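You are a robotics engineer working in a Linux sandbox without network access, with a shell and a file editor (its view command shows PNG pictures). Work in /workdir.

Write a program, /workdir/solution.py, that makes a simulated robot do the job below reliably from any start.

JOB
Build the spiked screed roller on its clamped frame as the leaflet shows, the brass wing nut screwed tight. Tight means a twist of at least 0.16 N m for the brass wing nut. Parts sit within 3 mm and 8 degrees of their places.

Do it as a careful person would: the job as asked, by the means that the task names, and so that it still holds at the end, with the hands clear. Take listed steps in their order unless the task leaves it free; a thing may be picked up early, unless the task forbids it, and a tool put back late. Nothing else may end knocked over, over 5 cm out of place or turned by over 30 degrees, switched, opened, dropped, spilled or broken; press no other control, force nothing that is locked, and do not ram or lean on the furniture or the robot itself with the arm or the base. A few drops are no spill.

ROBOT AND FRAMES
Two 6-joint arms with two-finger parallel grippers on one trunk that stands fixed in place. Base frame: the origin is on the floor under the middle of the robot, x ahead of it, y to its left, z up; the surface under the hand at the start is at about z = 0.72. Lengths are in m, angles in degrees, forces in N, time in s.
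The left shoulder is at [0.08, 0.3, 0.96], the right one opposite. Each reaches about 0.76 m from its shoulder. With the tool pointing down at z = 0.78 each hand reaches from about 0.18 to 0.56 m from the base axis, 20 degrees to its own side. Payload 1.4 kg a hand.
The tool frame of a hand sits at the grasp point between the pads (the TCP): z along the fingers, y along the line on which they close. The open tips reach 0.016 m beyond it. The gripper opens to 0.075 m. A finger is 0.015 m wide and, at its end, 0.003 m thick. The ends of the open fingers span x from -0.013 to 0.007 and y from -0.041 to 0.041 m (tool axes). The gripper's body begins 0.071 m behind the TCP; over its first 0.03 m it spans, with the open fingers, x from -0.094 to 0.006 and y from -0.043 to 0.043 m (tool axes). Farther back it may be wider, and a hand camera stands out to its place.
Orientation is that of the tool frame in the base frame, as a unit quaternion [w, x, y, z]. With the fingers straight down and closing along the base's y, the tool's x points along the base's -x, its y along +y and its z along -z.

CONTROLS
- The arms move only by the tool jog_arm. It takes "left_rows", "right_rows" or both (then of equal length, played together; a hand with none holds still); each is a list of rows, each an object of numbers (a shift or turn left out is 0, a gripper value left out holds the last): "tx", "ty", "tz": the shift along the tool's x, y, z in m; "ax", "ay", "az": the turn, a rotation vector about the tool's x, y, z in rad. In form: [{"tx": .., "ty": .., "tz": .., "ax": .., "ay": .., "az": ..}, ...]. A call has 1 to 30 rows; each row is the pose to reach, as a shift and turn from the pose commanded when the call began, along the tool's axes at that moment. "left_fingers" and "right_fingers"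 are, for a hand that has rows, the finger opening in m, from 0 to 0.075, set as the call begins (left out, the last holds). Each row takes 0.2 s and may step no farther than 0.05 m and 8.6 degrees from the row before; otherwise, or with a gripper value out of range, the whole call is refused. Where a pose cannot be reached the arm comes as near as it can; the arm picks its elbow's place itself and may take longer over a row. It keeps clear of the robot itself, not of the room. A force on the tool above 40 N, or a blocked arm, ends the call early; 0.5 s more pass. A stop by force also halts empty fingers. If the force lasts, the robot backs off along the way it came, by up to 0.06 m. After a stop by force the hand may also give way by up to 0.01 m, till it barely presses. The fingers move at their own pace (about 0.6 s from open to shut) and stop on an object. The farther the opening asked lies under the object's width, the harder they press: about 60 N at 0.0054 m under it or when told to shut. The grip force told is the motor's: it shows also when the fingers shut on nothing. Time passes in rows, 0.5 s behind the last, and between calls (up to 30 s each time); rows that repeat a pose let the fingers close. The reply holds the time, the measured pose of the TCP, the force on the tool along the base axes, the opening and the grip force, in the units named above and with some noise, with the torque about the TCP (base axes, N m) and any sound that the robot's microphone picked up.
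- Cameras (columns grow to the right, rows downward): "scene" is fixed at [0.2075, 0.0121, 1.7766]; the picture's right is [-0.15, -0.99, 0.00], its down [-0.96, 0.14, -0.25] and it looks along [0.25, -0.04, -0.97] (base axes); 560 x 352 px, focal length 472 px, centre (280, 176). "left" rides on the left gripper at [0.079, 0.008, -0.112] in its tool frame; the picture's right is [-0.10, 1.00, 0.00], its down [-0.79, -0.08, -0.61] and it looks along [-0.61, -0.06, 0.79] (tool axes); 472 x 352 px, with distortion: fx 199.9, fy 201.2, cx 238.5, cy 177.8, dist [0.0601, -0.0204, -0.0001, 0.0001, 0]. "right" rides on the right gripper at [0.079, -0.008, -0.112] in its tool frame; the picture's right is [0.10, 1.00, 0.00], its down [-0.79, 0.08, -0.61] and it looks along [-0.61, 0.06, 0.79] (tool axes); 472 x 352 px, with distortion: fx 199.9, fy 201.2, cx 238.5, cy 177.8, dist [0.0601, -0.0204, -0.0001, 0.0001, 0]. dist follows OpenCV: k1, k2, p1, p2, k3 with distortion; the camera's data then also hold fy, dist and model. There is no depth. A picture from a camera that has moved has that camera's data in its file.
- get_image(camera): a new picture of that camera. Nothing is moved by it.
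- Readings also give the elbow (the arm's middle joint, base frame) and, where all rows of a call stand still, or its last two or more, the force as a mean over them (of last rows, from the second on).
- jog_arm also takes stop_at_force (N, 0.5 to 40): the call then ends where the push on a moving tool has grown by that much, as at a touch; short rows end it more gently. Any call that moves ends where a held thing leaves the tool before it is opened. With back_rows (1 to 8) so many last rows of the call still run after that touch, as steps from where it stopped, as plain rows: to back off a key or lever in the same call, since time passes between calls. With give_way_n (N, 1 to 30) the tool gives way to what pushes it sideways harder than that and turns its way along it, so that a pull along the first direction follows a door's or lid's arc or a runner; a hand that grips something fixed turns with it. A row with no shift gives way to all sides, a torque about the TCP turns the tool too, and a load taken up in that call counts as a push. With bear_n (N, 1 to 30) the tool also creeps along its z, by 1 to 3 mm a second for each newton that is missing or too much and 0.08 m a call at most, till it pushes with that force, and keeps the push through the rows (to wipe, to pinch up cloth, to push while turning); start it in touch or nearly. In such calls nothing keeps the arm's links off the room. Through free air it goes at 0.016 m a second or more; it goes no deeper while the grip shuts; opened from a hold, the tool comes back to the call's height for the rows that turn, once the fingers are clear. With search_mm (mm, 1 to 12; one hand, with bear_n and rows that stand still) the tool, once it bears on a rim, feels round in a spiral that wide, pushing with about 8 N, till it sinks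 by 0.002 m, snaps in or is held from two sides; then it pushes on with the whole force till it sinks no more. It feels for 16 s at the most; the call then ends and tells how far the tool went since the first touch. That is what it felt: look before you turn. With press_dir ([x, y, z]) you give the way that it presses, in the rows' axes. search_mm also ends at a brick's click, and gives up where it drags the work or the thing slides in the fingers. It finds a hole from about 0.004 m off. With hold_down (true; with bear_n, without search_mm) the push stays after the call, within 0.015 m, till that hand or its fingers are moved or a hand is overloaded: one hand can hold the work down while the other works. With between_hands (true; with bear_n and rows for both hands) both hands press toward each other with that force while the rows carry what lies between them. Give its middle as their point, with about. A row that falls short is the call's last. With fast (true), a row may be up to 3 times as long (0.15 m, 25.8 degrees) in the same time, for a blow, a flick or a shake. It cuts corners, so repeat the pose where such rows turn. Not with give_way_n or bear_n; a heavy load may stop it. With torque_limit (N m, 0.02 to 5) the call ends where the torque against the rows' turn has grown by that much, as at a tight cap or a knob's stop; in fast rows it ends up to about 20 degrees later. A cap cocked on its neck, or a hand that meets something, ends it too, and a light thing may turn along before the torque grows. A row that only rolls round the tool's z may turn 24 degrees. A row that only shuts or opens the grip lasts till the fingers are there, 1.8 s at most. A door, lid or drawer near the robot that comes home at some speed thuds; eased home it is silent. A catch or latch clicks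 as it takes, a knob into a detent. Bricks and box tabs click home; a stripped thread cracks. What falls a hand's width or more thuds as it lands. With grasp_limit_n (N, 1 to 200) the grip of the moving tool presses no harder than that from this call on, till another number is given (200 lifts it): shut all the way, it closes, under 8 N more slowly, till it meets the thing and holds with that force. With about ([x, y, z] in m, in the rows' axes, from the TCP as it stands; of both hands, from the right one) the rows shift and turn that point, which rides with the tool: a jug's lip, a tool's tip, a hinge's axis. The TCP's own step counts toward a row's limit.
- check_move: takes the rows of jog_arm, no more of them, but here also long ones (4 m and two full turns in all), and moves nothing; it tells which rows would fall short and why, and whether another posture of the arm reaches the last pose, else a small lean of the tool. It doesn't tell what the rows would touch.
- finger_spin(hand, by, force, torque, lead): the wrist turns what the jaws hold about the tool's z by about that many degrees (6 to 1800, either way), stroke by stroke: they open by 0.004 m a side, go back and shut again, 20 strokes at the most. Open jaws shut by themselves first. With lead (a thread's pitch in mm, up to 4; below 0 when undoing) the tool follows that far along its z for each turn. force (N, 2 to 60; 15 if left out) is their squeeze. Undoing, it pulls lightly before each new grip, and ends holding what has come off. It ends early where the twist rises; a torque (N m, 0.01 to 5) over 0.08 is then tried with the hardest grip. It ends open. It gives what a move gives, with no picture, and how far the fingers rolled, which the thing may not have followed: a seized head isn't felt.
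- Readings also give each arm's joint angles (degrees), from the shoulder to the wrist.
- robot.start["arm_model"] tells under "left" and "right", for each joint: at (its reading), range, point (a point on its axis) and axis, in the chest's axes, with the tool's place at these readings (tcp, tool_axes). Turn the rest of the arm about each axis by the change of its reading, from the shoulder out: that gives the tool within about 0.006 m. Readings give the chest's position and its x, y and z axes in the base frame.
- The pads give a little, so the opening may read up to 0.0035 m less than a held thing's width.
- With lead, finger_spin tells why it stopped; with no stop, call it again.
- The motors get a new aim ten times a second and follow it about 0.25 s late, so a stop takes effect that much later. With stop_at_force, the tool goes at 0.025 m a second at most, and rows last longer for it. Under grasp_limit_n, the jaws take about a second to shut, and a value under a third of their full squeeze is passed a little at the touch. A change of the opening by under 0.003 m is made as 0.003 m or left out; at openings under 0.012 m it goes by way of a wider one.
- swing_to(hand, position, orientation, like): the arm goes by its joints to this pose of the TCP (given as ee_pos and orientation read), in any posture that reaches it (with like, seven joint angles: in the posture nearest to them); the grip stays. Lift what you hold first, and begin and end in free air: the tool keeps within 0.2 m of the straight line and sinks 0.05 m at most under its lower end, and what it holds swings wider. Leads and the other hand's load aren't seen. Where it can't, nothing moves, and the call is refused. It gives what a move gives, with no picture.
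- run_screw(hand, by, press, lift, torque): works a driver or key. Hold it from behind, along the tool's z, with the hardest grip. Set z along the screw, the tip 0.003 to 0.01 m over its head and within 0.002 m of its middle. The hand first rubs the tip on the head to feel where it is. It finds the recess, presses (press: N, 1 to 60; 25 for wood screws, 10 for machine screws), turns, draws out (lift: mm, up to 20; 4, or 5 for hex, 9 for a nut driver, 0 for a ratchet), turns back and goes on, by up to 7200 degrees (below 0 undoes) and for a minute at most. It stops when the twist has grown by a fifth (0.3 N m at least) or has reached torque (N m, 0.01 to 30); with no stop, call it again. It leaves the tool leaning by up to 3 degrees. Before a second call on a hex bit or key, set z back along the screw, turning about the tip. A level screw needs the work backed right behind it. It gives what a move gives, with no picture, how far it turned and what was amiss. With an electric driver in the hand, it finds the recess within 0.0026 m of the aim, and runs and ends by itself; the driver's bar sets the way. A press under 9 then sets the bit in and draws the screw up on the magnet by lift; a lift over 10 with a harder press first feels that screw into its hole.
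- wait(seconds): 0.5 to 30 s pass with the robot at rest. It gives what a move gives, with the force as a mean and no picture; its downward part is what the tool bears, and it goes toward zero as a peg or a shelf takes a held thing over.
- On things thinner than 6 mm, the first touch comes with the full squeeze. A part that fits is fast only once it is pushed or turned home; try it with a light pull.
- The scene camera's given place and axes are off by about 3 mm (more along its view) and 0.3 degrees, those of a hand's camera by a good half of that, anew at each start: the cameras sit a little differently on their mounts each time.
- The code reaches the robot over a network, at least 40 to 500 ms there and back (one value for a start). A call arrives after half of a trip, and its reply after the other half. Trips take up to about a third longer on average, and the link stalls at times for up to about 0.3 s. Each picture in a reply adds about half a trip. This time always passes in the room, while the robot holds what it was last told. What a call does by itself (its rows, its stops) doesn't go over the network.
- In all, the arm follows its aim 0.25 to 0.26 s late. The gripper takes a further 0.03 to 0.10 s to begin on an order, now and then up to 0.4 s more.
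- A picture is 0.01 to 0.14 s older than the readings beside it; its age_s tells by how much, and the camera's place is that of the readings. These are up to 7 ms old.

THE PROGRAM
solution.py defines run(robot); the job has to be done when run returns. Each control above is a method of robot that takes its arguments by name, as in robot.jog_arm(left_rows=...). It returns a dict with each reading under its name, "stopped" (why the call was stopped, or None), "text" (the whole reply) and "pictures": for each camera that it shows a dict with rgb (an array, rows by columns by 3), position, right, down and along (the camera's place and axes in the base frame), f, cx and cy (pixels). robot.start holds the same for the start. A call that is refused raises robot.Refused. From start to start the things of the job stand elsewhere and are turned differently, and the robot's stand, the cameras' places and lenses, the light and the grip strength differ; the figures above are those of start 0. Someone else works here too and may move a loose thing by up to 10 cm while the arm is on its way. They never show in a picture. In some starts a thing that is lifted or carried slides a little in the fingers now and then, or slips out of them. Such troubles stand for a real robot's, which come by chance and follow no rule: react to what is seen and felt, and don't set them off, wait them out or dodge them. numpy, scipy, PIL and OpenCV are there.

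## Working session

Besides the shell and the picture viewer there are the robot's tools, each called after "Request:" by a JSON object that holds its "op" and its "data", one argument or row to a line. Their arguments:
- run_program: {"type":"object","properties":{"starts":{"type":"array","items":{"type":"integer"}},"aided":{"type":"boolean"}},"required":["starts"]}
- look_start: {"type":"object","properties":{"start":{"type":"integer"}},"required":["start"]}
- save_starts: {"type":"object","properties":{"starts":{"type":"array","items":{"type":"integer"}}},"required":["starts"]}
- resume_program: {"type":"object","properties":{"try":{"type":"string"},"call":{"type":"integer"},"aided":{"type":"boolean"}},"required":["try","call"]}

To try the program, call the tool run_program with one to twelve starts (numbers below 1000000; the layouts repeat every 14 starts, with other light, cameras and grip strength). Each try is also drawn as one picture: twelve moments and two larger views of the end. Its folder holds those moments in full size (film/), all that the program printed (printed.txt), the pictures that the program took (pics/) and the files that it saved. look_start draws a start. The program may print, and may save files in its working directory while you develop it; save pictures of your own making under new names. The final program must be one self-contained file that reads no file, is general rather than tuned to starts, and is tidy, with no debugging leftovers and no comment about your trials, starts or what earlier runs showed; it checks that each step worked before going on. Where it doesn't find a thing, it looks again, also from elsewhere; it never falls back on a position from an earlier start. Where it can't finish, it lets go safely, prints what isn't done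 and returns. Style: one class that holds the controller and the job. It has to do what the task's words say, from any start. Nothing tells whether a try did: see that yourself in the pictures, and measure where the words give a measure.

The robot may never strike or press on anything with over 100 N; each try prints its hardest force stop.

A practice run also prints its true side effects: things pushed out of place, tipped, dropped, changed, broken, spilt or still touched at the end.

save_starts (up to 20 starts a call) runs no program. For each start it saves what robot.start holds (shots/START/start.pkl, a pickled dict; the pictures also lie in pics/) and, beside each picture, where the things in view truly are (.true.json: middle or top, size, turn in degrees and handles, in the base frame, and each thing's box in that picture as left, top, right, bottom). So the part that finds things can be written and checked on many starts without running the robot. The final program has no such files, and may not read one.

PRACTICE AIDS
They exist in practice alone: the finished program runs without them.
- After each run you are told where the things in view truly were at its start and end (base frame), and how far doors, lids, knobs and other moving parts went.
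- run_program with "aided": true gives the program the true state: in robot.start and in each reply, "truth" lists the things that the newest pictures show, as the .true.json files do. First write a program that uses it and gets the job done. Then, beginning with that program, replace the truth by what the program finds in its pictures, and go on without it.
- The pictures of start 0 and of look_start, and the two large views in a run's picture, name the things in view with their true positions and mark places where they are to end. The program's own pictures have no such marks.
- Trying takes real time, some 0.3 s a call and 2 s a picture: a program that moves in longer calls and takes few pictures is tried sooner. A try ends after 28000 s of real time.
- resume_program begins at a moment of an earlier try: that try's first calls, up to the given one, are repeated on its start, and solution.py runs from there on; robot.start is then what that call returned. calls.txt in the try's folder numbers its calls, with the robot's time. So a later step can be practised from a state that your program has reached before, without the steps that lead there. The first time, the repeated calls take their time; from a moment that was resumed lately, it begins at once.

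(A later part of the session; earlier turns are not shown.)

```bash
cd /workdir && cat src/a_base.py src/b_shapes.py
```

```text
"""Builds the spiked screed roller on its clamped frame and tightens the wing nut.

The arms are first calibrated against the parts on the table. Each part is then found by fitting
its outline to camera pictures, taken with a tilted hand, measured in the fingers and felt onto
the axle. Lengths are in m; angles are in rad unless they are written with DEG.
"""
import itertools
from types import SimpleNamespace as Record

import cv2
import numpy as np
from scipy import ndimage
from scipy.optimize import least_squares
from scipy.spatial.transform import Rotation

DEG = np.pi / 180
X, Y, Z = np.eye(3)
TABLE = 0.72
CHEST_FRONT = 0.115
HANDS = ("left", "right")
SIDE = {"left": 1, "right": -1}


# ---------------------------------------------------------------- geometry

def spin(axis, angle):
    """Rotation matrices about the x, y or z axis (0, 1, 2)."""
    angle = np.asarray(angle, float)
    i, j = (axis + 1) % 3, (axis + 2) % 3
    R = np.zeros(angle.shape + (3, 3))
    R[..., axis, axis] = 1
    R[..., i, i] = R[..., j, j] = np.cos(angle)
    R[..., j, i] = np.sin(angle)
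    R[..., i, j] = -R[..., j, i]
    return R


def turned(vector):
    return Rotation.from_rotvec(vector).as_matrix()


def turn_vector(R):
    return Rotation.from_matrix(R).as_rotvec()


def apply(R, v):
    return (R @ np.asarray(v, float)[..., None])[..., 0]


def back(R):
    return np.swapaxes(R, -1, -2)


def length(v):
    return np.linalg.norm(v, axis=-1)


def apart(a, b):
    """Distance as seen from above."""
    return length(np.asarray(a)[..., :2] - np.asarray(b)[..., :2])


def bearing(v):
    return np.arctan2(v[..., 1], v[..., 0])


def heading(yaw):
    return spin(2, yaw)[..., 0]


def wrap(angle, period=2 * np.pi):
    return (angle + period / 2) % period - period / 2


def at_height(p, z):
    return np.array([p[0], p[1], z])


def tool(yaw, tilt):
    """Tool axes with level jaws, the fingers pointing `tilt` from straight down toward `yaw`."""
    return spin(2, yaw) @ spin(1, np.pi - np.asarray(tilt))


def tool_yaw(R):
    return bearing(R[..., 1]) - np.pi / 2


def tool_tilt(R):
    return np.arctan2(-R[..., 2, 0], -R[..., 2, 2])


def between(start, end, step, turn_step=7 * DEG):
    """Poses on the straight way from one pose to another, without the first."""
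    (p, R), (p1, R1) = start, end
    w = turn_vector(R.T @ R1)
    n = int(max(length(p1 - p) / step, length(w) / turn_step)) + 1
    share = np.arange(1, n + 1)[:, None] / n
    return p + share * (p1 - p), R @ turned(share * w)


# ---------------------------------------------------------------- the arms

SHOULDER = {hand: np.array([0.06, 0.3 * SIDE[hand], 0.96]) for hand in HANDS}
JOINT_AXES = (2, 1, 1, 1, 0, 2)
LINKS = np.array([[0.02, 0, 0], [0, 0, 0.264], [-0.06, 0, 0.245], [0, 0, 0.074], [0, 0, 0], [0.044, 0, 0.1663]])
LOWEST = np.array([-148, -88, 14, -88, -88, -118]) * DEG
HIGHEST = np.array([148, 118, 175, 88, 88, 118]) * DEG

# An arm's errors: joint offsets, sag per N m, play, the mount's turn and shift, the camera's turn and shift.
ERROR_UNIT = np.repeat([DEG, DEG, DEG, DEG, 0.001, DEG, 0.001], [6, 6, 6, 3, 3, 3, 3])
ERROR_MEAN = ERROR_UNIT * np.r_[0, 0.6, 0, 0, 0, 0, 0, 0.04, 0.04, 0.33, 0.6, 0, 0, 0.03, 0, 0.08, 0.12, 0,
                                0.2, -1.0, 0, np.zeros(9)]
ERROR_SPREAD = ERROR_UNIT * np.r_[1.5, 1.5, 1.5, 4, 2, 2.5, 0, 0.05, 0.06, 0.2, 0.5, 0, 0, 0.04, 0.04, 0.15, 0.1, 0,
                                  0.5, 0.5, 0, 20, 8, 8, 0.2, 0.2, 0.2, 2, 2, 2]


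def forward(hand, q):
    """The tool's position and axes, and a point on and the direction of each joint's axis."""
    p, R = SHOULDER[hand] + np.zeros(q.shape[:-1] + (3,)), np.eye(3)
    points, axes = [], []
    for j, axis in enumerate(JOINT_AXES):
        R = R @ spin(axis, q[..., j])
        points.append(p)
        axes.append(R[..., axis])
        p = p + R @ LINKS[j]
    return p, R, np.stack(points, -2), np.stack(axes, -2)


def inverse(hand, p, R):
    """The joint angles of a pose, and how far the tightest joint is from its limit (below 0: out of reach)."""
    wrist = p - R @ LINKS[5] - SHOULDER[hand]
    swing = bearing(wrist)
    M = spin(2, -swing) @ R
    pitch = np.arctan2(M[..., 0, 2], M[..., 2, 2]) % (2 * np.pi)
    out = length(wrist[..., :2]) - LINKS[0, 0] - LINKS[3, 2] * np.sin(pitch)
    up = wrist[..., 2] - LINKS[3, 2] * np.cos(pitch)
    upper, fore = length(LINKS[1:3])
    cosine = (out ** 2 + up ** 2 - upper ** 2 - fore ** 2) / (2 * upper * fore)
    bend = np.arccos(np.clip(cosine, -1, 1))
    shoulder = np.arctan2(out, up) - np.arctan2(fore * np.sin(bend), upper + fore * np.cos(bend))
    elbow = bend + np.arctan2(-LINKS[2, 0], LINKS[2, 2])
    q = np.stack([swing, shoulder, elbow, pitch - shoulder - elbow, -np.arcsin(np.clip(M[..., 1, 2], -1, 1)),
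                  np.arctan2(M[..., 1, 0], M[..., 1, 1])], -1)
    margins = np.minimum(q - LOWEST, HIGHEST - q)
    margins[..., 2] = np.minimum(margins[..., 2], 3 * (0.995 - cosine))
    return q, margins.min(-1)


def joint_load(hand, q):
    """Roughly the torque of the arm's weight on each joint."""
    _, R, points, axes = forward(hand, q)
    masses = ((points[..., 1:3, :].mean(-2), 12, 1), (points[..., 2:4, :].mean(-2), 10, 2),
              (points[..., 4, :], 5, 3), (points[..., 4, :] + 0.06 * R[..., 2], 8, 5))
    return sum((np.cross(centre[..., None, :] - points, -weight * Z) * axes).sum(-1) * (np.arange(6) <= last)
               for centre, weight, last in masses)


def corrected(hand, errors, q, p, R, load=None):
    """The true pose of something on the hand that is read as (p, R) at the joint angles q."""
    load = joint_load(hand, q) if load is None else load
    p0, R0 = forward(hand, q)[:2]
    p1, R1 = forward(hand, q + errors[:6] + errors[6:12] * load + errors[12:18] * np.tanh(load / 0.05))[:2]
    mount = turned(errors[18:21])
    A = mount @ R1 @ back(R0)
    return SHOULDER[hand] + errors[21:24] + apply(mount, p1 - SHOULDER[hand]) + apply(A, p - p0), A @ R


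def corrected_camera(hand, errors, q, p, R, load=None):
    if hand in HANDS:
        p, R = corrected(hand, errors, q, p, R, load)
    return p + R @ errors[27:30], R @ turned(errors[24:27])


# ---------------------------------------------------------------- cameras

def make_view(camera, picture, opening):
    """A picture with its lens, its camera's pose as read, and the joint angles behind that pose."""
    u, _, vt = np.linalg.svd(np.array([picture["right"], picture["down"], picture["along"]], float).T)
    p, R = np.array(picture["position"], float), u @ vt
    return Record(camera=camera, rgb=np.asarray(picture["rgb"]), read=(p, R), p=p, R=R, opening=opening,
                  focal=np.array([picture["f"], picture.get("fy") or picture["f"]]),
                  middle=np.array([picture["cx"], picture["cy"]]),
                  lens=np.array(picture.get("dist", np.zeros(5)), float))


def through_lens(view, local):
    depth = np.maximum(local[..., 2], 0.01)
    x, y = local[..., 0] / depth, local[..., 1] / depth
    k1, k2, p1, p2, k3 = view.lens
    r2 = np.minimum(x * x + y * y, 2.6)
    gain = 1 + r2 * (k1 + r2 * (k2 + r2 * k3))
    return np.stack([x * gain + 2 * p1 * x * y + p2 * (r2 + 2 * x * x),
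                     y * gain + 2 * p2 * x * y + p1 * (r2 + 2 * y * y)], -1) * view.focal + view.middle


def project(view, points):
    return through_lens(view, (points - view.p) @ view.R)


def on_level(view, pixels, z):
    """Where the lines of sight through the pixels meet the height z."""
    K = np.array([[view.focal[0], 0, view.middle[0]], [0, view.focal[1], view.middle[1]], [0, 0, 1]])
    flat = cv2.undistortPoints(np.reshape(pixels, (-1, 1, 2)).astype(float), K, view.lens)[:, 0]
    rays = np.c_[flat, np.ones(len(flat))] @ view.R.T
    return view.p + rays * (z - view.p[2]) / np.minimum(rays[:, 2:], -1e-3)


def sample(image, pixels):
    """The image's values at a two-dimensional array of pixel positions; zero outside it."""
    return cv2.remap(image, np.asarray(pixels, np.float32), None, cv2.INTER_LINEAR)


# Survey poses: swing about the shoulder, distance from it, height, tilt, aim to the side, roll.
SURVEY = ((-30, 0.25, 1.10, 35, -35, -35), (-30, 0.35, 1.02, 50, 0, -35), (-30, 0.45, 1.02, 50, -35, -35),
          (-30, 0.44, 1.02, 22, -35, -35), (-20, 0.33, 1.02, 12, 0, 0), (0, 0.44, 1.02, 22, 35, -35),
          (0, 0.35, 1.02, 35, 0, 35), (0, 0.44, 1.02, 22, -35, 35), (20, 0.33, 1.02, 12, 0, 0),
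          (30, 0.45, 1.02, 35, 0, 35), (30, 0.45, 1.02, 50, 35, 35), (30, 0.35, 1.02, 35, 0, 0),
          (30, 0.25, 1.02, 50, 35, 35), (30, 0.25, 1.10, 35, 0, 35))


# ---------------------------------------------------------------- shapes

def circle(radius, z, count=28, start=0.0, span=None):
    angles = start + (np.arange(count) * 2 * np.pi / count if span is None else np.linspace(0, span, count))
    return radius * heading(angles) + z * Z


def cylinder(radius, bottom, top, count=28, start=0.0):
    return np.vstack([circle(radius, z, count, start) for z in (bottom, top)])


def hexagon(across_flats, z):
    return circle(across_flats / np.sqrt(3), z, 6, 30 * DEG)


def box(xs, ys, zs):
    return np.array(list(itertools.product(xs, ys, zs)), float)


def lying(piece, z):
    """A piece made along z, laid along x at the height z."""
    return piece[:, [2, 0, 1]] + z * Z


def ring_pieces():
    wedge = np.vstack([circle(0.018, z, 6, -30 * DEG, 60 * DEG) for z in (0, 0.016)]
                      + [hexagon(across, z)[[0, 5]] for across, z in
                         ((0.0232, 0), (0.0208, 0.002), (0.0208, 0.014), (0.0232, 0.016))])
    spike = np.vstack([circle(0.002, 0.017, 6), circle(0.0006, 0.029, 6)])
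    return ([wedge @ spin(2, a).T for a in np.arange(6) * 60 * DEG]
            + [lying(spike, z) @ spin(2, a).T for z in (0.004, 0.012) for a in np.arange(18) * 20 * DEG])


def solid(*groups, tint=0):
    """A shape made of groups of convex pieces; the outline of each group shows in a picture."""
    return [Record(pieces=pieces, tint=tint) for pieces in groups]


def washer(radius, height):
    return solid([cylinder(radius, 0, height)], [circle(radius, height)], [circle(0.0045, height, 16)])


def nut_pieces():
    oval = (circle(1, 0, 16) * [0.0114, 0.0058, 0]) @ spin(2, 57 * DEG).T + [0.012, 0.0107, 0]
    wing = np.vstack([oval + side * 0.0015 * Z for side in (-1, 1)])[:, [0, 2, 1]]
    return [cylinder(0.008, 0, 0.0105), wing, wing * [-1, 1, 1]]


def finger(opening, side):
    """Points on a finger in tool axes. It is a wedge, flat toward the camera and thickest on that side."""
    z = np.array([0.016, 0.006, -0.004, -0.014, -0.024, -0.033, -0.041, -0.049, -0.061])[:, None]
    edge, thin, thick = (np.interp(-z, (-0.016, 0.024, 0.04, 0.049), values) for values in
                         ((-0.012, -0.049, -0.071, -0.094), (0.003, 0.01, 0.014, 0.015), (0.003, 0.02, 0.026, 0.028)))
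    share = np.linspace(0, 1, 5)
    return np.vstack([np.dstack(np.broadcast_arrays(edge + share * (0.005 - edge), side * (opening / 2 + y), z)).reshape(-1, 3)
                      for y in (0, thin + share * (thick - thin))])


# A part's origin is the middle of its foot. The frame's is on the table under the axle, with x toward the handle.
AXLE_TIP, AXLE_SHOULDER, BLOCK_HEIGHT, LEAFLET_LEAN = 0.215, 0.042, 0.014, 30 * DEG
HEIGHT = {"ring": 0.016, "disc": 0.012, "collar": 0.010, "core": 0.128, "nut": 0.021}
TIP, CORE_TOP = TABLE + AXLE_TIP, TABLE + AXLE_SHOULDER + HEIGHT["disc"] + HEIGHT["core"]
SHAPES = {
    "ring": solid(ring_pieces(), tint=1) + solid([hexagon(0.0215, HEIGHT["ring"])]),
    "disc": washer(0.02, HEIGHT["disc"]),
    "collar": washer(0.009, HEIGHT["collar"]),
    "core": solid([np.vstack([hexagon(0.02, 0), hexagon(0.02, HEIGHT["core"])])], [hexagon(0.02, HEIGHT["core"])],
                  [circle(0.0045, HEIGHT["core"], 16)]),
    "nut": solid(nut_pieces(), tint=-1) + solid(nut_pieces()),
    "frame": solid([box((-0.02, 0.08), (-0.04, 0.04), (0.006,))], [cylinder(0.004, AXLE_SHOULDER, AXLE_TIP, 16)],
                   [cylinder(0.004, 0.04, 0.1, 16) + 0.068 * X], [lying(cylinder(0.013, 0.1, 0.21, 16), 0.114)]),
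}


# ---------------------------------------------------------------- fitting shapes to pictures

def blueness(rgb):
    level = np.log(rgb.astype(np.float32) + 10)
    return level[..., 2] - level[..., 0]


def edge_field(rgb, blur, tint, zoom=1):
    """At each pixel a vector for the edge there, of length 0 to 1.

    With a tint (1: blue, -1: yellow) it points away from that colour. Otherwise it has no sign, so its angle is doubled.
    """
    image = tint * blueness(rgb) if tint else np.log(rgb.astype(np.float32) + 25)
    image = cv2.GaussianBlur(cv2.resize(image, None, fx=zoom, fy=zoom, interpolation=cv2.INTER_CUBIC), (0, 0), blur * zoom)
    scale = zoom * np.hypot(blur, 0.8) / 8
    gx, gy = cv2.Sobel(image, -1, 1, 0, scale=scale), cv2.Sobel(image, -1, 0, 1, scale=scale)
    if tint:
        return -np.dstack([gx, gy]) / (np.hypot(gx, gy) + 0.15)[..., None]
    size = np.sqrt((gx * gx + gy * gy).mean(-1))
    return np.dstack([(gx * gx - gy * gy).mean(-1), 2 * (gx * gy).mean(-1)]) / (size * (size + 0.07) + 1e-6)[..., None]


def paint(mask, pixels):
    cv2.fillConvexPoly(mask, cv2.convexHull(np.round(pixels * 16).astype(np.int32)), 1, cv2.LINE_8, 4)


def clear_pixels(view):
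    """1 where the picture is not covered by its own gripper or by the robot's chest."""
    rows, columns = view.rgb.shape[:2]
    coarse = np.dstack(np.meshgrid(np.arange(2, columns, 4), np.arange(2, rows, 4)))
    chest = False
    for z in (0.88, 0.92, 0.96):
        if view.p[2] > z:
            x, y, _ = on_level(view, coarse, z).T
            chest = chest | (x < CHEST_FRONT) & (abs(y) < 0.36)
    covered = cv2.resize((np.zeros(len(coarse.reshape(-1, 2)), np.uint8) | chest).reshape(coarse.shape[:2]), (columns, rows))
    if view.camera in HANDS:
        p, R = forward(view.camera, view.q)[:2]
        for piece in (finger(view.opening, 1), finger(view.opening, -1), box((-0.1, 0.006), (-0.05, 0.05), (-0.06, -0.09))):
            paint(covered, through_lens(view, (piece @ R.T + p - view.read[0]) @ view.read[1]))
    covered[[0, -1]] = covered[:, [0, -1]] = 1
    return 1 - cv2.dilate(covered, np.ones((7, 7), np.uint8)).astype(np.float32)


def outline(view, pieces, p, R, most=200):
    """Points on the outline of a group of pieces in this view, and the outward direction at each."""
    images = [project(view, piece @ R.T + p).clip(-300, 900) for piece in pieces]
    hulls = [cv2.convexHull(image.astype(np.float32), returnPoints=False)[:, 0] for image in images]
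    a, b = (np.vstack([piece[np.roll(hull, k)] for piece, hull in zip(pieces, hulls)]) for k in (0, -1))
    ends = np.cumsum(length(project(view, a @ R.T + p) - project(view, b @ R.T + p)).clip(0.2, 600))
    share = np.interp(np.arange(0.1, ends[-1]), np.r_[0, ends], np.arange(len(ends) + 1))
    edge = share.astype(int)
    points = a[edge] + (share - edge)[:, None] * (b - a)[edge]
    pixels = project(view, points @ R.T + p)
    along = project(view, (points + 0.01 * (b - a)[edge]) @ R.T + p) - pixels
    outward = along[:, ::-1] * [1, -1] / (length(along)[:, None] + 1e-12)
    outer = np.arange(len(points))
    if len(pieces) > 1:
        corner = np.vstack(images).min(0) - 2
        union = np.zeros(((np.vstack(images).max(0) - corner + 2) * 4).astype(int)[::-1], np.uint8)
        for image in images:
            paint(union, (image - corner) * 4)
        outer = outer[sample(union, (pixels + 0.5 * outward - corner)[None, :30000] * 4)[0] == 0]
    chosen = outer[np.linspace(0, len(outer) - 1, min(most, len(outer))).astype(int)]
    return points[chosen], outward[chosen]


def matcher(view, shape, p, R, blur, reach):
    """For poses near (p, R), a function that tells how well the shape's outlines lie on the picture's edges.

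    Also gives the share of the outlines that is in sight.
    """
    tints = sorted({group.tint for group in shape})
    points, wanted = [], []
    for group in shape:
        on, outward = outline(view, group.pieces, p, R)
        vectors = np.zeros((len(on), len(tints), 2))
        vectors[:, tints.index(group.tint)] = heading(bearing(outward) * (1 if group.tint else 2))[:, :2]
        points.append(on)
        wanted.append(vectors / np.sqrt(max(len(on), 1)))
    points, wanted = np.vstack(points), np.vstack(wanted)
    pixels = project(view, points @ R.T + p)
    seen = sample(view.clear, pixels[None])[0] > 0.5
    if seen.sum() < 8:
        return None, 0.0
    points, pixels, wanted = points[seen], pixels[seen], wanted[seen].ravel() / length(wanted[seen]).sum()
    margin = 3 * blur + 3 + reach * view.focal[0] / length(p - view.p)
    low, high = (pixels.min(0) - margin).clip(0).astype(int), (pixels.max(0) + margin).astype(int)
    field = np.dstack([edge_field(view.rgb[low[1]:high[1], low[0]:high[0]], blur, tint, 2) for tint in tints])

    def match(ps, Rs):
        local = points @ back(view.R.T @ Rs) + ((ps - view.p) @ view.R)[:, None]
        return sample(field, (through_lens(view, local) - low) * 2 + 0.5).reshape(len(ps), -1) @ wanted

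    return match, seen.mean()


def freedom(shifts, turns=(), lever=(0, 0, 0)):
    """The ways in which a fit may change a pose; each vector is as long as the change that is to be expected.

    `lever` leads from the point that the turns are about to the shape's origin.
    """
    return np.array([np.r_[v, 0, 0, 0] for v in shifts] + [np.r_[np.cross(v, lever), v] for v in turns])


def fit(views, shape, p, R, ways, blurs=(1.3, 0.5), stiffness=0.003):
    """The pose near (p, R) at which the shape best fits the views, with a score from 0 to 1."""
    chance = np.random.default_rng(0)
    mean, scatter = np.zeros(len(ways)), np.eye(len(ways))
    best = Record(p=p, R=R, score=0.0, seen=0.0)
    reach = 2.5 * length(ways[:, :3]).max() + 0.06 * length(ways[:, 3:]).max()
    for blur in blurs:
        matchers = [m for m in (matcher(view, shape, best.p, best.R, blur, reach) for view in views) if m[0]]
        if not matchers:
            break
        weights = np.array([seen for _, seen in matchers])
        for _ in range(5):
            trials = mean + chance.standard_normal((40 * len(ways), len(ways))) @ np.linalg.cholesky(scatter).T
            trials[0] = mean
            changes = trials @ ways
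            ps, Rs = p + changes[:, :3], turned(changes[:, 3:]) @ R
            scores = weights @ [match(ps, Rs) for match, _ in matchers] / weights.sum()
            leaders = trials[np.argsort(stiffness * (trials ** 2).sum(1) - scores)[:5 * len(ways)]]
            mean, scatter = leaders.mean(0), 0.1 * scatter + 1.2 * np.atleast_2d(np.cov(leaders.T))
        change = mean @ ways
        best = Record(p=p + change[:3], R=turned(change[3:]) @ R, score=scores.max(), seen=weights.max())
        scatter = 4 * scatter + 0.01 * np.eye(len(ways))
    return best
```

```bash
cd /workdir && cat src/b_spots.py src/b_ways.py
```

```text
# ---------------------------------------------------------------- finding things on the table

CELL = 0.002
GRID = np.dstack(np.meshgrid(np.arange(0.04, 0.86, CELL), np.arange(-0.7, 0.7, CELL), [0.0], indexing="ij")).astype(np.float32)


def from_above(view, z):
    """The picture laid onto the level z as a map, and how finely it shows each cell (0: not at all)."""
    local = ((GRID + z * Z - view.p) @ view.R).astype(np.float32)
    pixels = through_lens(view, local)
    distance = length(local)
    fineness = view.focal[0] / distance * np.sqrt(max(view.p[2] - z, 0) / distance) / 500
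    return sample(view.rgb, pixels), sample(view.clear, pixels) * (local[..., 2] > 0.4 * distance) * np.minimum(fineness, 1.5)


def above_usual(image, rgb):
    """How far a colour measure exceeds its usual value, which is that of the bare table."""
    return (image - np.median(image[rgb[..., 1] > 0][::17])).clip(0) * (rgb[..., 1] > 0)


def band(inner, outer):
    """A filter that takes the mean over a circular band, and the direction of each of its cells."""
    offsets = np.dstack(np.meshgrid(*[np.arange(-int(outer / CELL) - 1, int(outer / CELL) + 2) * CELL] * 2, indexing="ij"))
    kernel = np.clip(np.minimum(length(offsets) - inner, outer - length(offsets)) / CELL + 0.5, 0, 1)
    return (kernel / kernel.sum()).astype(np.float32), bearing(offsets).astype(np.float32)


def standing_out(image, size):
    """What rises above its surroundings and is smaller than `size`."""
    return cv2.morphologyEx(image, cv2.MORPH_TOPHAT, np.ones((int(size / CELL) | 1,) * 2, np.uint8))


def roundness(rgb, radius):
    """How well the edges around each cell follow a circle."""
    kernel, angles = band(radius - CELL / 2, radius + CELL / 2)
    field = edge_field(rgb, 0.6, 0)
    return cv2.filter2D(field[..., 1], -1, kernel * np.sin(2 * angles)) - cv2.filter2D(field[..., 0], -1, kernel * np.cos(2 * angles))


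def ring_cue(rgb):
    return cv2.filter2D(standing_out(cv2.blur(above_usual(blueness(rgb), rgb), (3, 3)), 0.08).clip(0, 0.8), -1, band(0.008, 0.024)[0])


def nut_cue(rgb):
    """Brass, or its glare, in a small patch with bare table around it."""
    level = np.log(rgb.astype(np.float32) + 10)
    brass = above_usual(np.minimum(level[..., 0], level[..., 1] + 0.05) - level[..., 2], rgb).clip(0, 0.8)
    bright, dark = (above_usual(sign * level[..., 1], rgb) for sign in (1, -1))
    patch = np.maximum(standing_out(brass, 0.024), 0.5 * standing_out(bright, 0.024))
    around = 0.8 * brass + 0.25 * (bright + dark).clip(0, 0.4)
    return cv2.filter2D(patch, -1, band(-1, 0.017)[0]) - cv2.filter2D(around, -1, band(0.025, 0.031)[0])


def handle_cue(rgb):
    level = np.log(rgb.astype(np.float32) + 10)
    return (level[..., 0] - level[..., 1] - 0.15).clip(0, 0.5)


# For each kind: the height above the table at which it shows best, and how it shows.
CUES = {
    "ring": (0.010, ring_cue),
    "disc": (0.012, lambda rgb: roundness(rgb, 0.02) + 0.5 * roundness(rgb, 0.0045)),
    "collar": (0.010, lambda rgb: roundness(rgb, 0.009) + 0.5 * roundness(rgb, 0.0045)),
    "core": (BLOCK_HEIGHT + HEIGHT["core"], lambda rgb: roundness(rgb, 0.0105) + roundness(rgb, 0.0045)),
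    "nut": (0.008, nut_cue),
    "frame": (0.114, handle_cue),
}


def evidence(views, kind):
    """A map of how strongly the views agree that a thing of this kind is at each cell."""
    height, cue = CUES[kind]
    total, weights = np.zeros(GRID.shape[:2], np.float32), 0.3
    for view in views:
        rgb, weight = from_above(view, TABLE + height)
        if weight.any():
            weight = cv2.erode(weight, np.ones((9, 9), np.uint8)) ** 2
            total, weights = total + weight * cue(rgb), weights + weight
    return total / weights


def peaks(field, most, least):
    """The table positions of a map's highest summits."""
    summits = (field >= cv2.dilate(field, np.ones((15, 15), np.uint8))) & (field > least)
    return GRID[summits][np.argsort(-field[summits])[:most]] + TABLE * Z


def nearest_views(views, p, most):
    """The views that show the place p most finely."""
    def fineness(view):
        around = project(view, p + circle(0.015, 0.008, 6))
        in_front = (p - view.p) @ view.R[:, 2] > 0.4 * length(p - view.p)
        return in_front * sample(view.clear, around[None]).mean() ** 2 * view.focal[0] / length(p - view.p)
    ranked = sorted(((fineness(view), i) for i, view in enumerate(views)), reverse=True)
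    return [views[i] for value, i in ranked[:most] if value > 150]


def fit_turning(views, shape, p, rests, spread, tries=2):
    """Fits a shape whose turn about the vertical is unknown, starting from the most promising of these axes."""
    starts = []
    for rest in rests:
        R = rest.R
        matchers = [m for m, _ in (matcher(view, shape, p + rest.offset, R, 0.9, 2 * spread) for view in views) if m]
        ps = p + rest.offset + spread * box(np.linspace(-1.5, 1.5, 7), np.linspace(-1.5, 1.5, 7), (0,))
        scores = sum((match(ps, np.broadcast_to(R, (len(ps), 3, 3))) for match in matchers), np.zeros(len(ps)))
        starts.append((scores.max(), ps[scores.argmax()], R))
    starts.sort(key=lambda start: -start[0])
    ways = freedom([0.5 * spread * X, 0.5 * spread * Y], [5 * DEG * Z])
    return max((fit(views, shape, p, R, ways, (0.9, 0.5)) for _, p, R in starts[:tries]), key=lambda found: found.score)


def resting(kind, tilt, yaws, floor=0.0):
    """The axes of a part that rests with this tilt, and the way from its middle on the table to its origin."""
    rests = []
    for R in spin(2, np.array(yaws) * DEG) @ spin(0, tilt * DEG):
        points = np.vstack(SHAPES[kind][0].pieces) @ R.T
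        rests.append(Record(R=R, offset=at_height(-R[:, 2] * HEIGHT[kind] / 2, floor - points[:, 2].min())))
    return rests


# For each kind, the ways in which it may rest on the table.
RESTS = {"ring": resting("ring", 0, range(0, 60, 5)), "disc": resting("disc", 0, [0]), "collar": resting("collar", 0, [0]),
         "core": resting("core", 0, range(0, 60, 10), BLOCK_HEIGHT),
         "nut": sum((resting("nut", tilt, range(0, 360 if tilt else 180, 15)) for tilt in (0, 90, 120)), [])}


LEAST_SCORE = {"ring": 0.12, "disc": 0.12, "collar": 0.12, "core": 0.12, "nut": 0.12}
LEAST_LIKENESS = {"ring": 0.05, "disc": 0.14, "collar": 0.08, "core": 0.09, "nut": 0.025}


def find(views, kind, most, allowed=1.0):
    """The places in the views that look most like things of this kind, the likeliest first."""
    found = []
    field = evidence(views, kind) * allowed
    for p in peaks(field, most, 0.05):
        found.append(fit_turning(nearest_views(views, p, 4), SHAPES[kind], p, RESTS[kind], 0.002))
        found[-1].kind = kind
        found[-1].likeness = found[-1].score * field[tuple(np.round((p - GRID[0, 0])[:2] / CELL).astype(int))]
    return sorted(found, key=lambda thing: -thing.likeness)


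def find_frame(views):
    """The frame, found by its red handle."""
    field = evidence(views, "frame")
    offsets = np.dstack(np.meshgrid(*[np.arange(-40, 41) * CELL] * 2, [0], indexing="ij"))
    starts = []
    for R in spin(2, np.arange(0, 180, 5) * DEG):
        along, across, _ = np.moveaxis(abs(offsets @ R), -1, 0)
        bar, around = (along < 0.056) & (across < 0.012), (along < 0.072) & (across < 0.03)
        response = cv2.filter2D(field, -1, (2 * bar / bar.sum() - around / around.sum()).astype(np.float32))
        starts.append((response.max(), peaks(response, 1, -1)[0], R))
    _, handle, R = max(starts, key=lambda start: start[0])
    found = []
    for R in (R, R @ spin(2, np.pi)):
        p = handle - 0.155 * R[:, 0]
        near = nearest_views(views, p + 0.1 * Z, 12)
        for spread, blurs in ((0.005, (3, 1.5)), (0.0015, (1.0, 0.5))):
            frame = fit(near, SHAPES["frame"], p, R, freedom([spread * X, spread * Y], [6 * spread * Z]), blurs)
            p, R = frame.p, frame.R
        found.append(frame)
    return max(found, key=lambda frame: frame.score)


def find_leaflet(views, frame):
    """The middle of the lower edge of the leaflet that leans behind the frame."""
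    near = nearest_views(views, frame.p + 0.25 * frame.R[:, 0], 12)
    ways = freedom([0.008 * frame.R[:, 0]], [6 * DEG * Z])
    edge = max((fit(near, solid([box((0,), (-0.12, 0.06), (0,))]), frame.p + ahead * frame.R[:, 0], frame.R, ways, (2, 1))
                for ahead in (0.23, 0.25, 0.27)), key=lambda found: found.score)
    sides = solid(*([box((0,), (y,), (0, 0.12)) @ spin(1, LEAFLET_LEAN).T] for y in (-0.215, 0.215)))
    ways = freedom([0.012 * edge.R[:, 1]])
    return max((fit(near, sides, edge.p + aside * edge.R[:, 1], edge.R, ways, (2,)) for aside in np.arange(-0.18, 0.2, 0.03)),
               key=lambda found: found.score)


# ---------------------------------------------------------------- calibration

def adjust(errors, marks, sightings, softness):
    """Bundle adjustment: the errors and landmarks that best explain the sightings (view, landmark, pixel)."""
    spreads = {camera: ERROR_SPREAD if camera in HANDS else np.r_[np.zeros(24), [0.3 * DEG] * 3, 0.003, 0.003, 0.005]
               for camera in errors}
    means = {camera: ERROR_MEAN * (camera in HANDS) for camera in errors}
    sets = {}
    for camera in errors:
        own = [s for s in sightings if s[0].camera == camera]
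        if own:
            views, indices, pixels = zip(*own)
            q = np.array([view.q for view in views])
            sets[camera] = Record(lens=views[0], q=q, indices=list(indices), pixels=np.array(pixels),
                                  p=np.array([view.read[0] for view in views]), R=np.array([view.read[1] for view in views]),
                                  load=joint_load(camera, q) if camera in HANDS else None)

    def unpack(x):
        found = {camera: means[camera] + spreads[camera] * e for camera, e in zip(errors, x[:90].reshape(3, 30))}
        return found, marks + np.c_[x[90:].reshape(-1, 2) * 0.02, np.zeros(len(marks))]

    def residuals(x):
        found, points = unpack(x)
        out = [x]
        for camera, s in sets.items():
            p, R = corrected_camera(camera, found[camera], s.q, s.p, s.R, s.load)
            miss = (through_lens(s.lens, apply(back(R), points[s.indices] - p)) - s.pixels) / softness
            size = (miss ** 2).sum(-1, keepdims=True) / 4 + 1e-9
            out.append((miss * np.sqrt(np.log1p(size) / size)).ravel())
        return np.concatenate(out)

    start = [(errors[camera] - means[camera]) / np.maximum(spreads[camera], 1e-9) for camera in errors]
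    return unpack(least_squares(residuals, np.r_[np.ravel(start), np.zeros(2 * len(marks))], ftol=1e-4, max_nfev=15).x)


def sighting(view, shape, p, R, spread):
    """Where a known thing's origin shows in one view, or None if it does not show well."""
    ray = (p - view.p) / length(p - view.p)
    across = np.cross(ray, view.R[:, 1])
    across *= spread / length(across)
    found = fit([view], shape, p, R, freedom([across, np.cross(ray, across)]))
    return project(view, found.p) if found.seen > 0.85 and found.score > 0.1 else None


# ---------------------------------------------------------------- keeping clear

def hand_balls(hand, opening):
    """Balls (x, y, z, radius) in tool axes that stand for the fingers, palm, wrist and camera."""
    balls = [(*point, 0) for side in (-1, 1) for point in finger(opening, side)]
    balls += [(x, y, -0.07, 0.009) for x in np.linspace(-0.087, -0.003, 6) for y in np.linspace(-0.036, 0.036, 5)]
    balls += [(-0.08, 0, -0.088, 0.019)] + [(-0.044, 0, z, 0.031) for z in (-0.1, -0.12, -0.14, -0.16, -0.18)]
    balls += [(x, 0, -0.121, 0.009) for x in (0, 0.02, 0.04, 0.06)] + [(0.084, 0.008 * SIDE[hand], -0.119, 0.016)]
    return np.array(balls)


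def arm_balls(hand, q):
    """The centres of balls that stand for the forearm and the wrist's motors."""
    _, _, points, axes = forward(hand, q)
    elbow, wrist, bend = (points[:, j, None] for j in (2, 3, 4))
    return np.hstack([wrist + np.linspace(0, 0.7, 7)[:, None] * (elbow - wrist), (wrist + bend) / 2,
                      bend - np.array([[0], [0.03], [0.055]]) * axes[:, 4, None]])


def box_distance(points, low, high):
    outside = np.maximum(low - points, points - high)
    return length(outside.clip(0)) + outside.max(-1).clip(None, 0)


RADIUS = {"ring": 0.029, "disc": 0.02, "collar": 0.009, "core": 0.012, "nut": 0.02}


def upright(thing):
    return thing.R[2, 2] > 0.9


def middle_of(thing):
    return thing.p + thing.R[:, 2] * HEIGHT[thing.kind] / 2


def posts_of(thing):
    """Upright cylinders (x, y, radius, bottom, top) that enclose a loose part."""
    radius, height = RADIUS[thing.kind], HEIGHT[thing.kind]
    if upright(thing):
        return [(*thing.p[:2], radius, TABLE, thing.p[2] + height)]
    return [(*(thing.p + s * thing.R[:, 2])[:2], radius, TABLE, TABLE + 2 * min(radius, thing.p[2] - TABLE))
            for s in np.linspace(0.3 * min(height, 0.02), height - 0.3 * min(height, 0.02), 2 + int(height / 0.02))]


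def posts_of_frame(frame):
    """Upright cylinders that enclose the plate, the clamp, the riser and the handle."""
    along = [(0.005, 0.045, 0, 0.006), (0.055, 0.045, 0, 0.006), (0.035, 0.026, 0, 0.028), (0.068, 0.005, 0, 0.112),
             (0.078, 0.006, 0.1, 0.118), (0.09, 0.006, 0.108, 0.119)]
    along += [(x, 0.013, 0.101, 0.127) for x in np.linspace(0.105, 0.203, 9)]
    return [(*(frame.p + x * frame.R[:, 0])[:2], radius, TABLE + bottom, TABLE + top) for x, radius, bottom, top in along]


def post_distance(points, posts):
    across = np.hypot(points[..., :1] - posts[:, 0], points[..., 1:2] - posts[:, 1]) - posts[:, 2]
    up = np.maximum(posts[:, 3] - points[..., 2:], points[..., 2:] - posts[:, 4])
    return (np.hypot(across.clip(0), up.clip(0)) + np.maximum(across, up).clip(None, 0)).min(-1)


def strain(room):
    """What it costs to use poses with this much room; infinite where they cannot be used."""
    cost = (((0.025 - room.things) / 0.012).clip(0) ** 2 + ((15 * DEG - room.joints) / (8 * DEG)).clip(0) ** 2
            + ((0.025 - room.body) / 0.012).clip(0) ** 2)
    return np.where((room.things > 0.002) & (room.joints > 3 * DEG) & (room.body > -0.035), cost, np.inf)


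# ---------------------------------------------------------------- ways to grip

FINGER_CORNERS = np.array([[-0.012, 0, 0.016], [0.005, 0, 0.016]])
WIDTH = {"ring": 0.0565, "disc": 0.038, "collar": 0.0166, "core": 0.019, "nut": 0.0147}
WING_SPAN, WING_LEVEL, CORE_GRIP = 0.0384, 0.0168, 0.08
TILTS = np.array([50, 45, 40, 35, 30, 20, 10, 0, -10, -20, -25]) * DEG
STEEPEST = 50 * DEG


def gripping(point, R, floor):
    """Where tools with these axes stand when their fingertips are around the point and just clear of the floor."""
    pad = np.clip(-0.0035 + tool_tilt(R) / (25 * DEG) * 0.006, -0.0095, 0.0025)[..., None] * X + 0.016 * Z
    p = point - apply(R, pad)
    p[..., 2] = max(floor + 0.002, point[2] - 0.0065) - (R[..., 2, :] @ FINGER_CORNERS.T).min(-1)
    return p


def stroke(axle, level, tilt, start, end):
    """The poses of a tool that circles a nut with its foot at this level, from one yaw to another."""
    R = tool(np.linspace(start, end, int(abs(end - start) / (6.5 * DEG)) + 2), tilt)
    return list(zip(gripping(axle, R, level + 0.0015), R))


def turned_over(thing):
    return Record(kind=thing.kind, p=thing.p + thing.R[:, 2] * HEIGHT[thing.kind], R=thing.R @ spin(0, np.pi))


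def grip_styles(thing):
    """The ways to grip a thing, each with the tool's yaws for it and what it is good for.

    "fit": it can go straight onto the axle; "raise": it can be stood up; "shift": it can only be moved.
    A short grip stays behind the middle of a part that is hard to get at.
    """
    kind, around = thing.kind, np.arange(0, 360, 10) * DEG

    def style(use, yaws, point, width, part=thing, short=0.0):
        return Record(use=use, yaws=np.ravel(yaws), point=point, width=width, part=part, short=short)

    if upright(thing):
        own = bearing(thing.R[:, 0])
        if kind == "core":
            flats = own + (np.arange(30, 390, 60)[:, None] + [-12, 0, 12]) * DEG
            return [style("fit", flats, thing.p + CORE_GRIP * Z, WIDTH[kind])]
        if kind == "nut":
            return [style("fit", [own, own + np.pi], thing.p, WIDTH[kind]),
                    style("shift", [own - np.pi / 2, own + np.pi / 2], thing.p + 0.5 * WING_LEVEL * Z, WING_SPAN)]
        return [style("fit", around, thing.p, WIDTH[kind]),
                style("shift", [around, around + 5 * DEG], thing.p, WIDTH[kind], short=0.6 * HEIGHT[kind])]
    if kind == "nut":
        own = bearing(thing.R[:, 2])
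        tips = thing.p + WING_LEVEL * thing.R[:, 2]
        return [style("raise", own, tips, WING_SPAN), style("shift", [own, own + np.pi], tips, WING_SPAN),
                style("shift", own + around, middle_of(thing), WING_SPAN)]
    styles = []
    for part in (thing, turned_over(thing)):
        point = part.p + part.R[:, 2] * (CORE_GRIP if kind == "core" else HEIGHT[kind] / 2)
        styles += [style(use, bearing(part.R[:, 2]), point, WIDTH[kind], part)
                   for use in ("fit" if kind == "core" else "raise", "shift")]
    return styles


def in_hand(thing, p, R):
    """A thing's pose in the axes of a tool at (p, R)."""
    return Record(kind=thing.kind, p=R.T @ (thing.p - p), R=R.T @ thing.R)


def in_room(held, p, R):
    return Record(kind=held.kind, p=p + R @ held.p, R=R @ held.R)


def landed(thing):
    """How a part that is let go just above the table comes to rest."""
    axis = thing.R[:, 2]
    if axis[2] > 0.8:
        return Record(kind=thing.kind, p=at_height(thing.p, TABLE), R=spin(2, bearing(thing.R[:, 0])))
    rest = resting(thing.kind, 90, [bearing(axis) / DEG + 90])[0]
    return Record(kind=thing.kind, p=at_height(middle_of(thing), TABLE) + rest.offset, R=rest.R)


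def effort(start, end):
    """A measure of how long the move from one pose to another is."""
    cosine = ((start[1] * end[1]).sum((-1, -2)) - 1) / 2
    return 2 * length(end[0] - start[0]) + 0.3 * np.arccos(np.clip(cosine, -1, 1))
```

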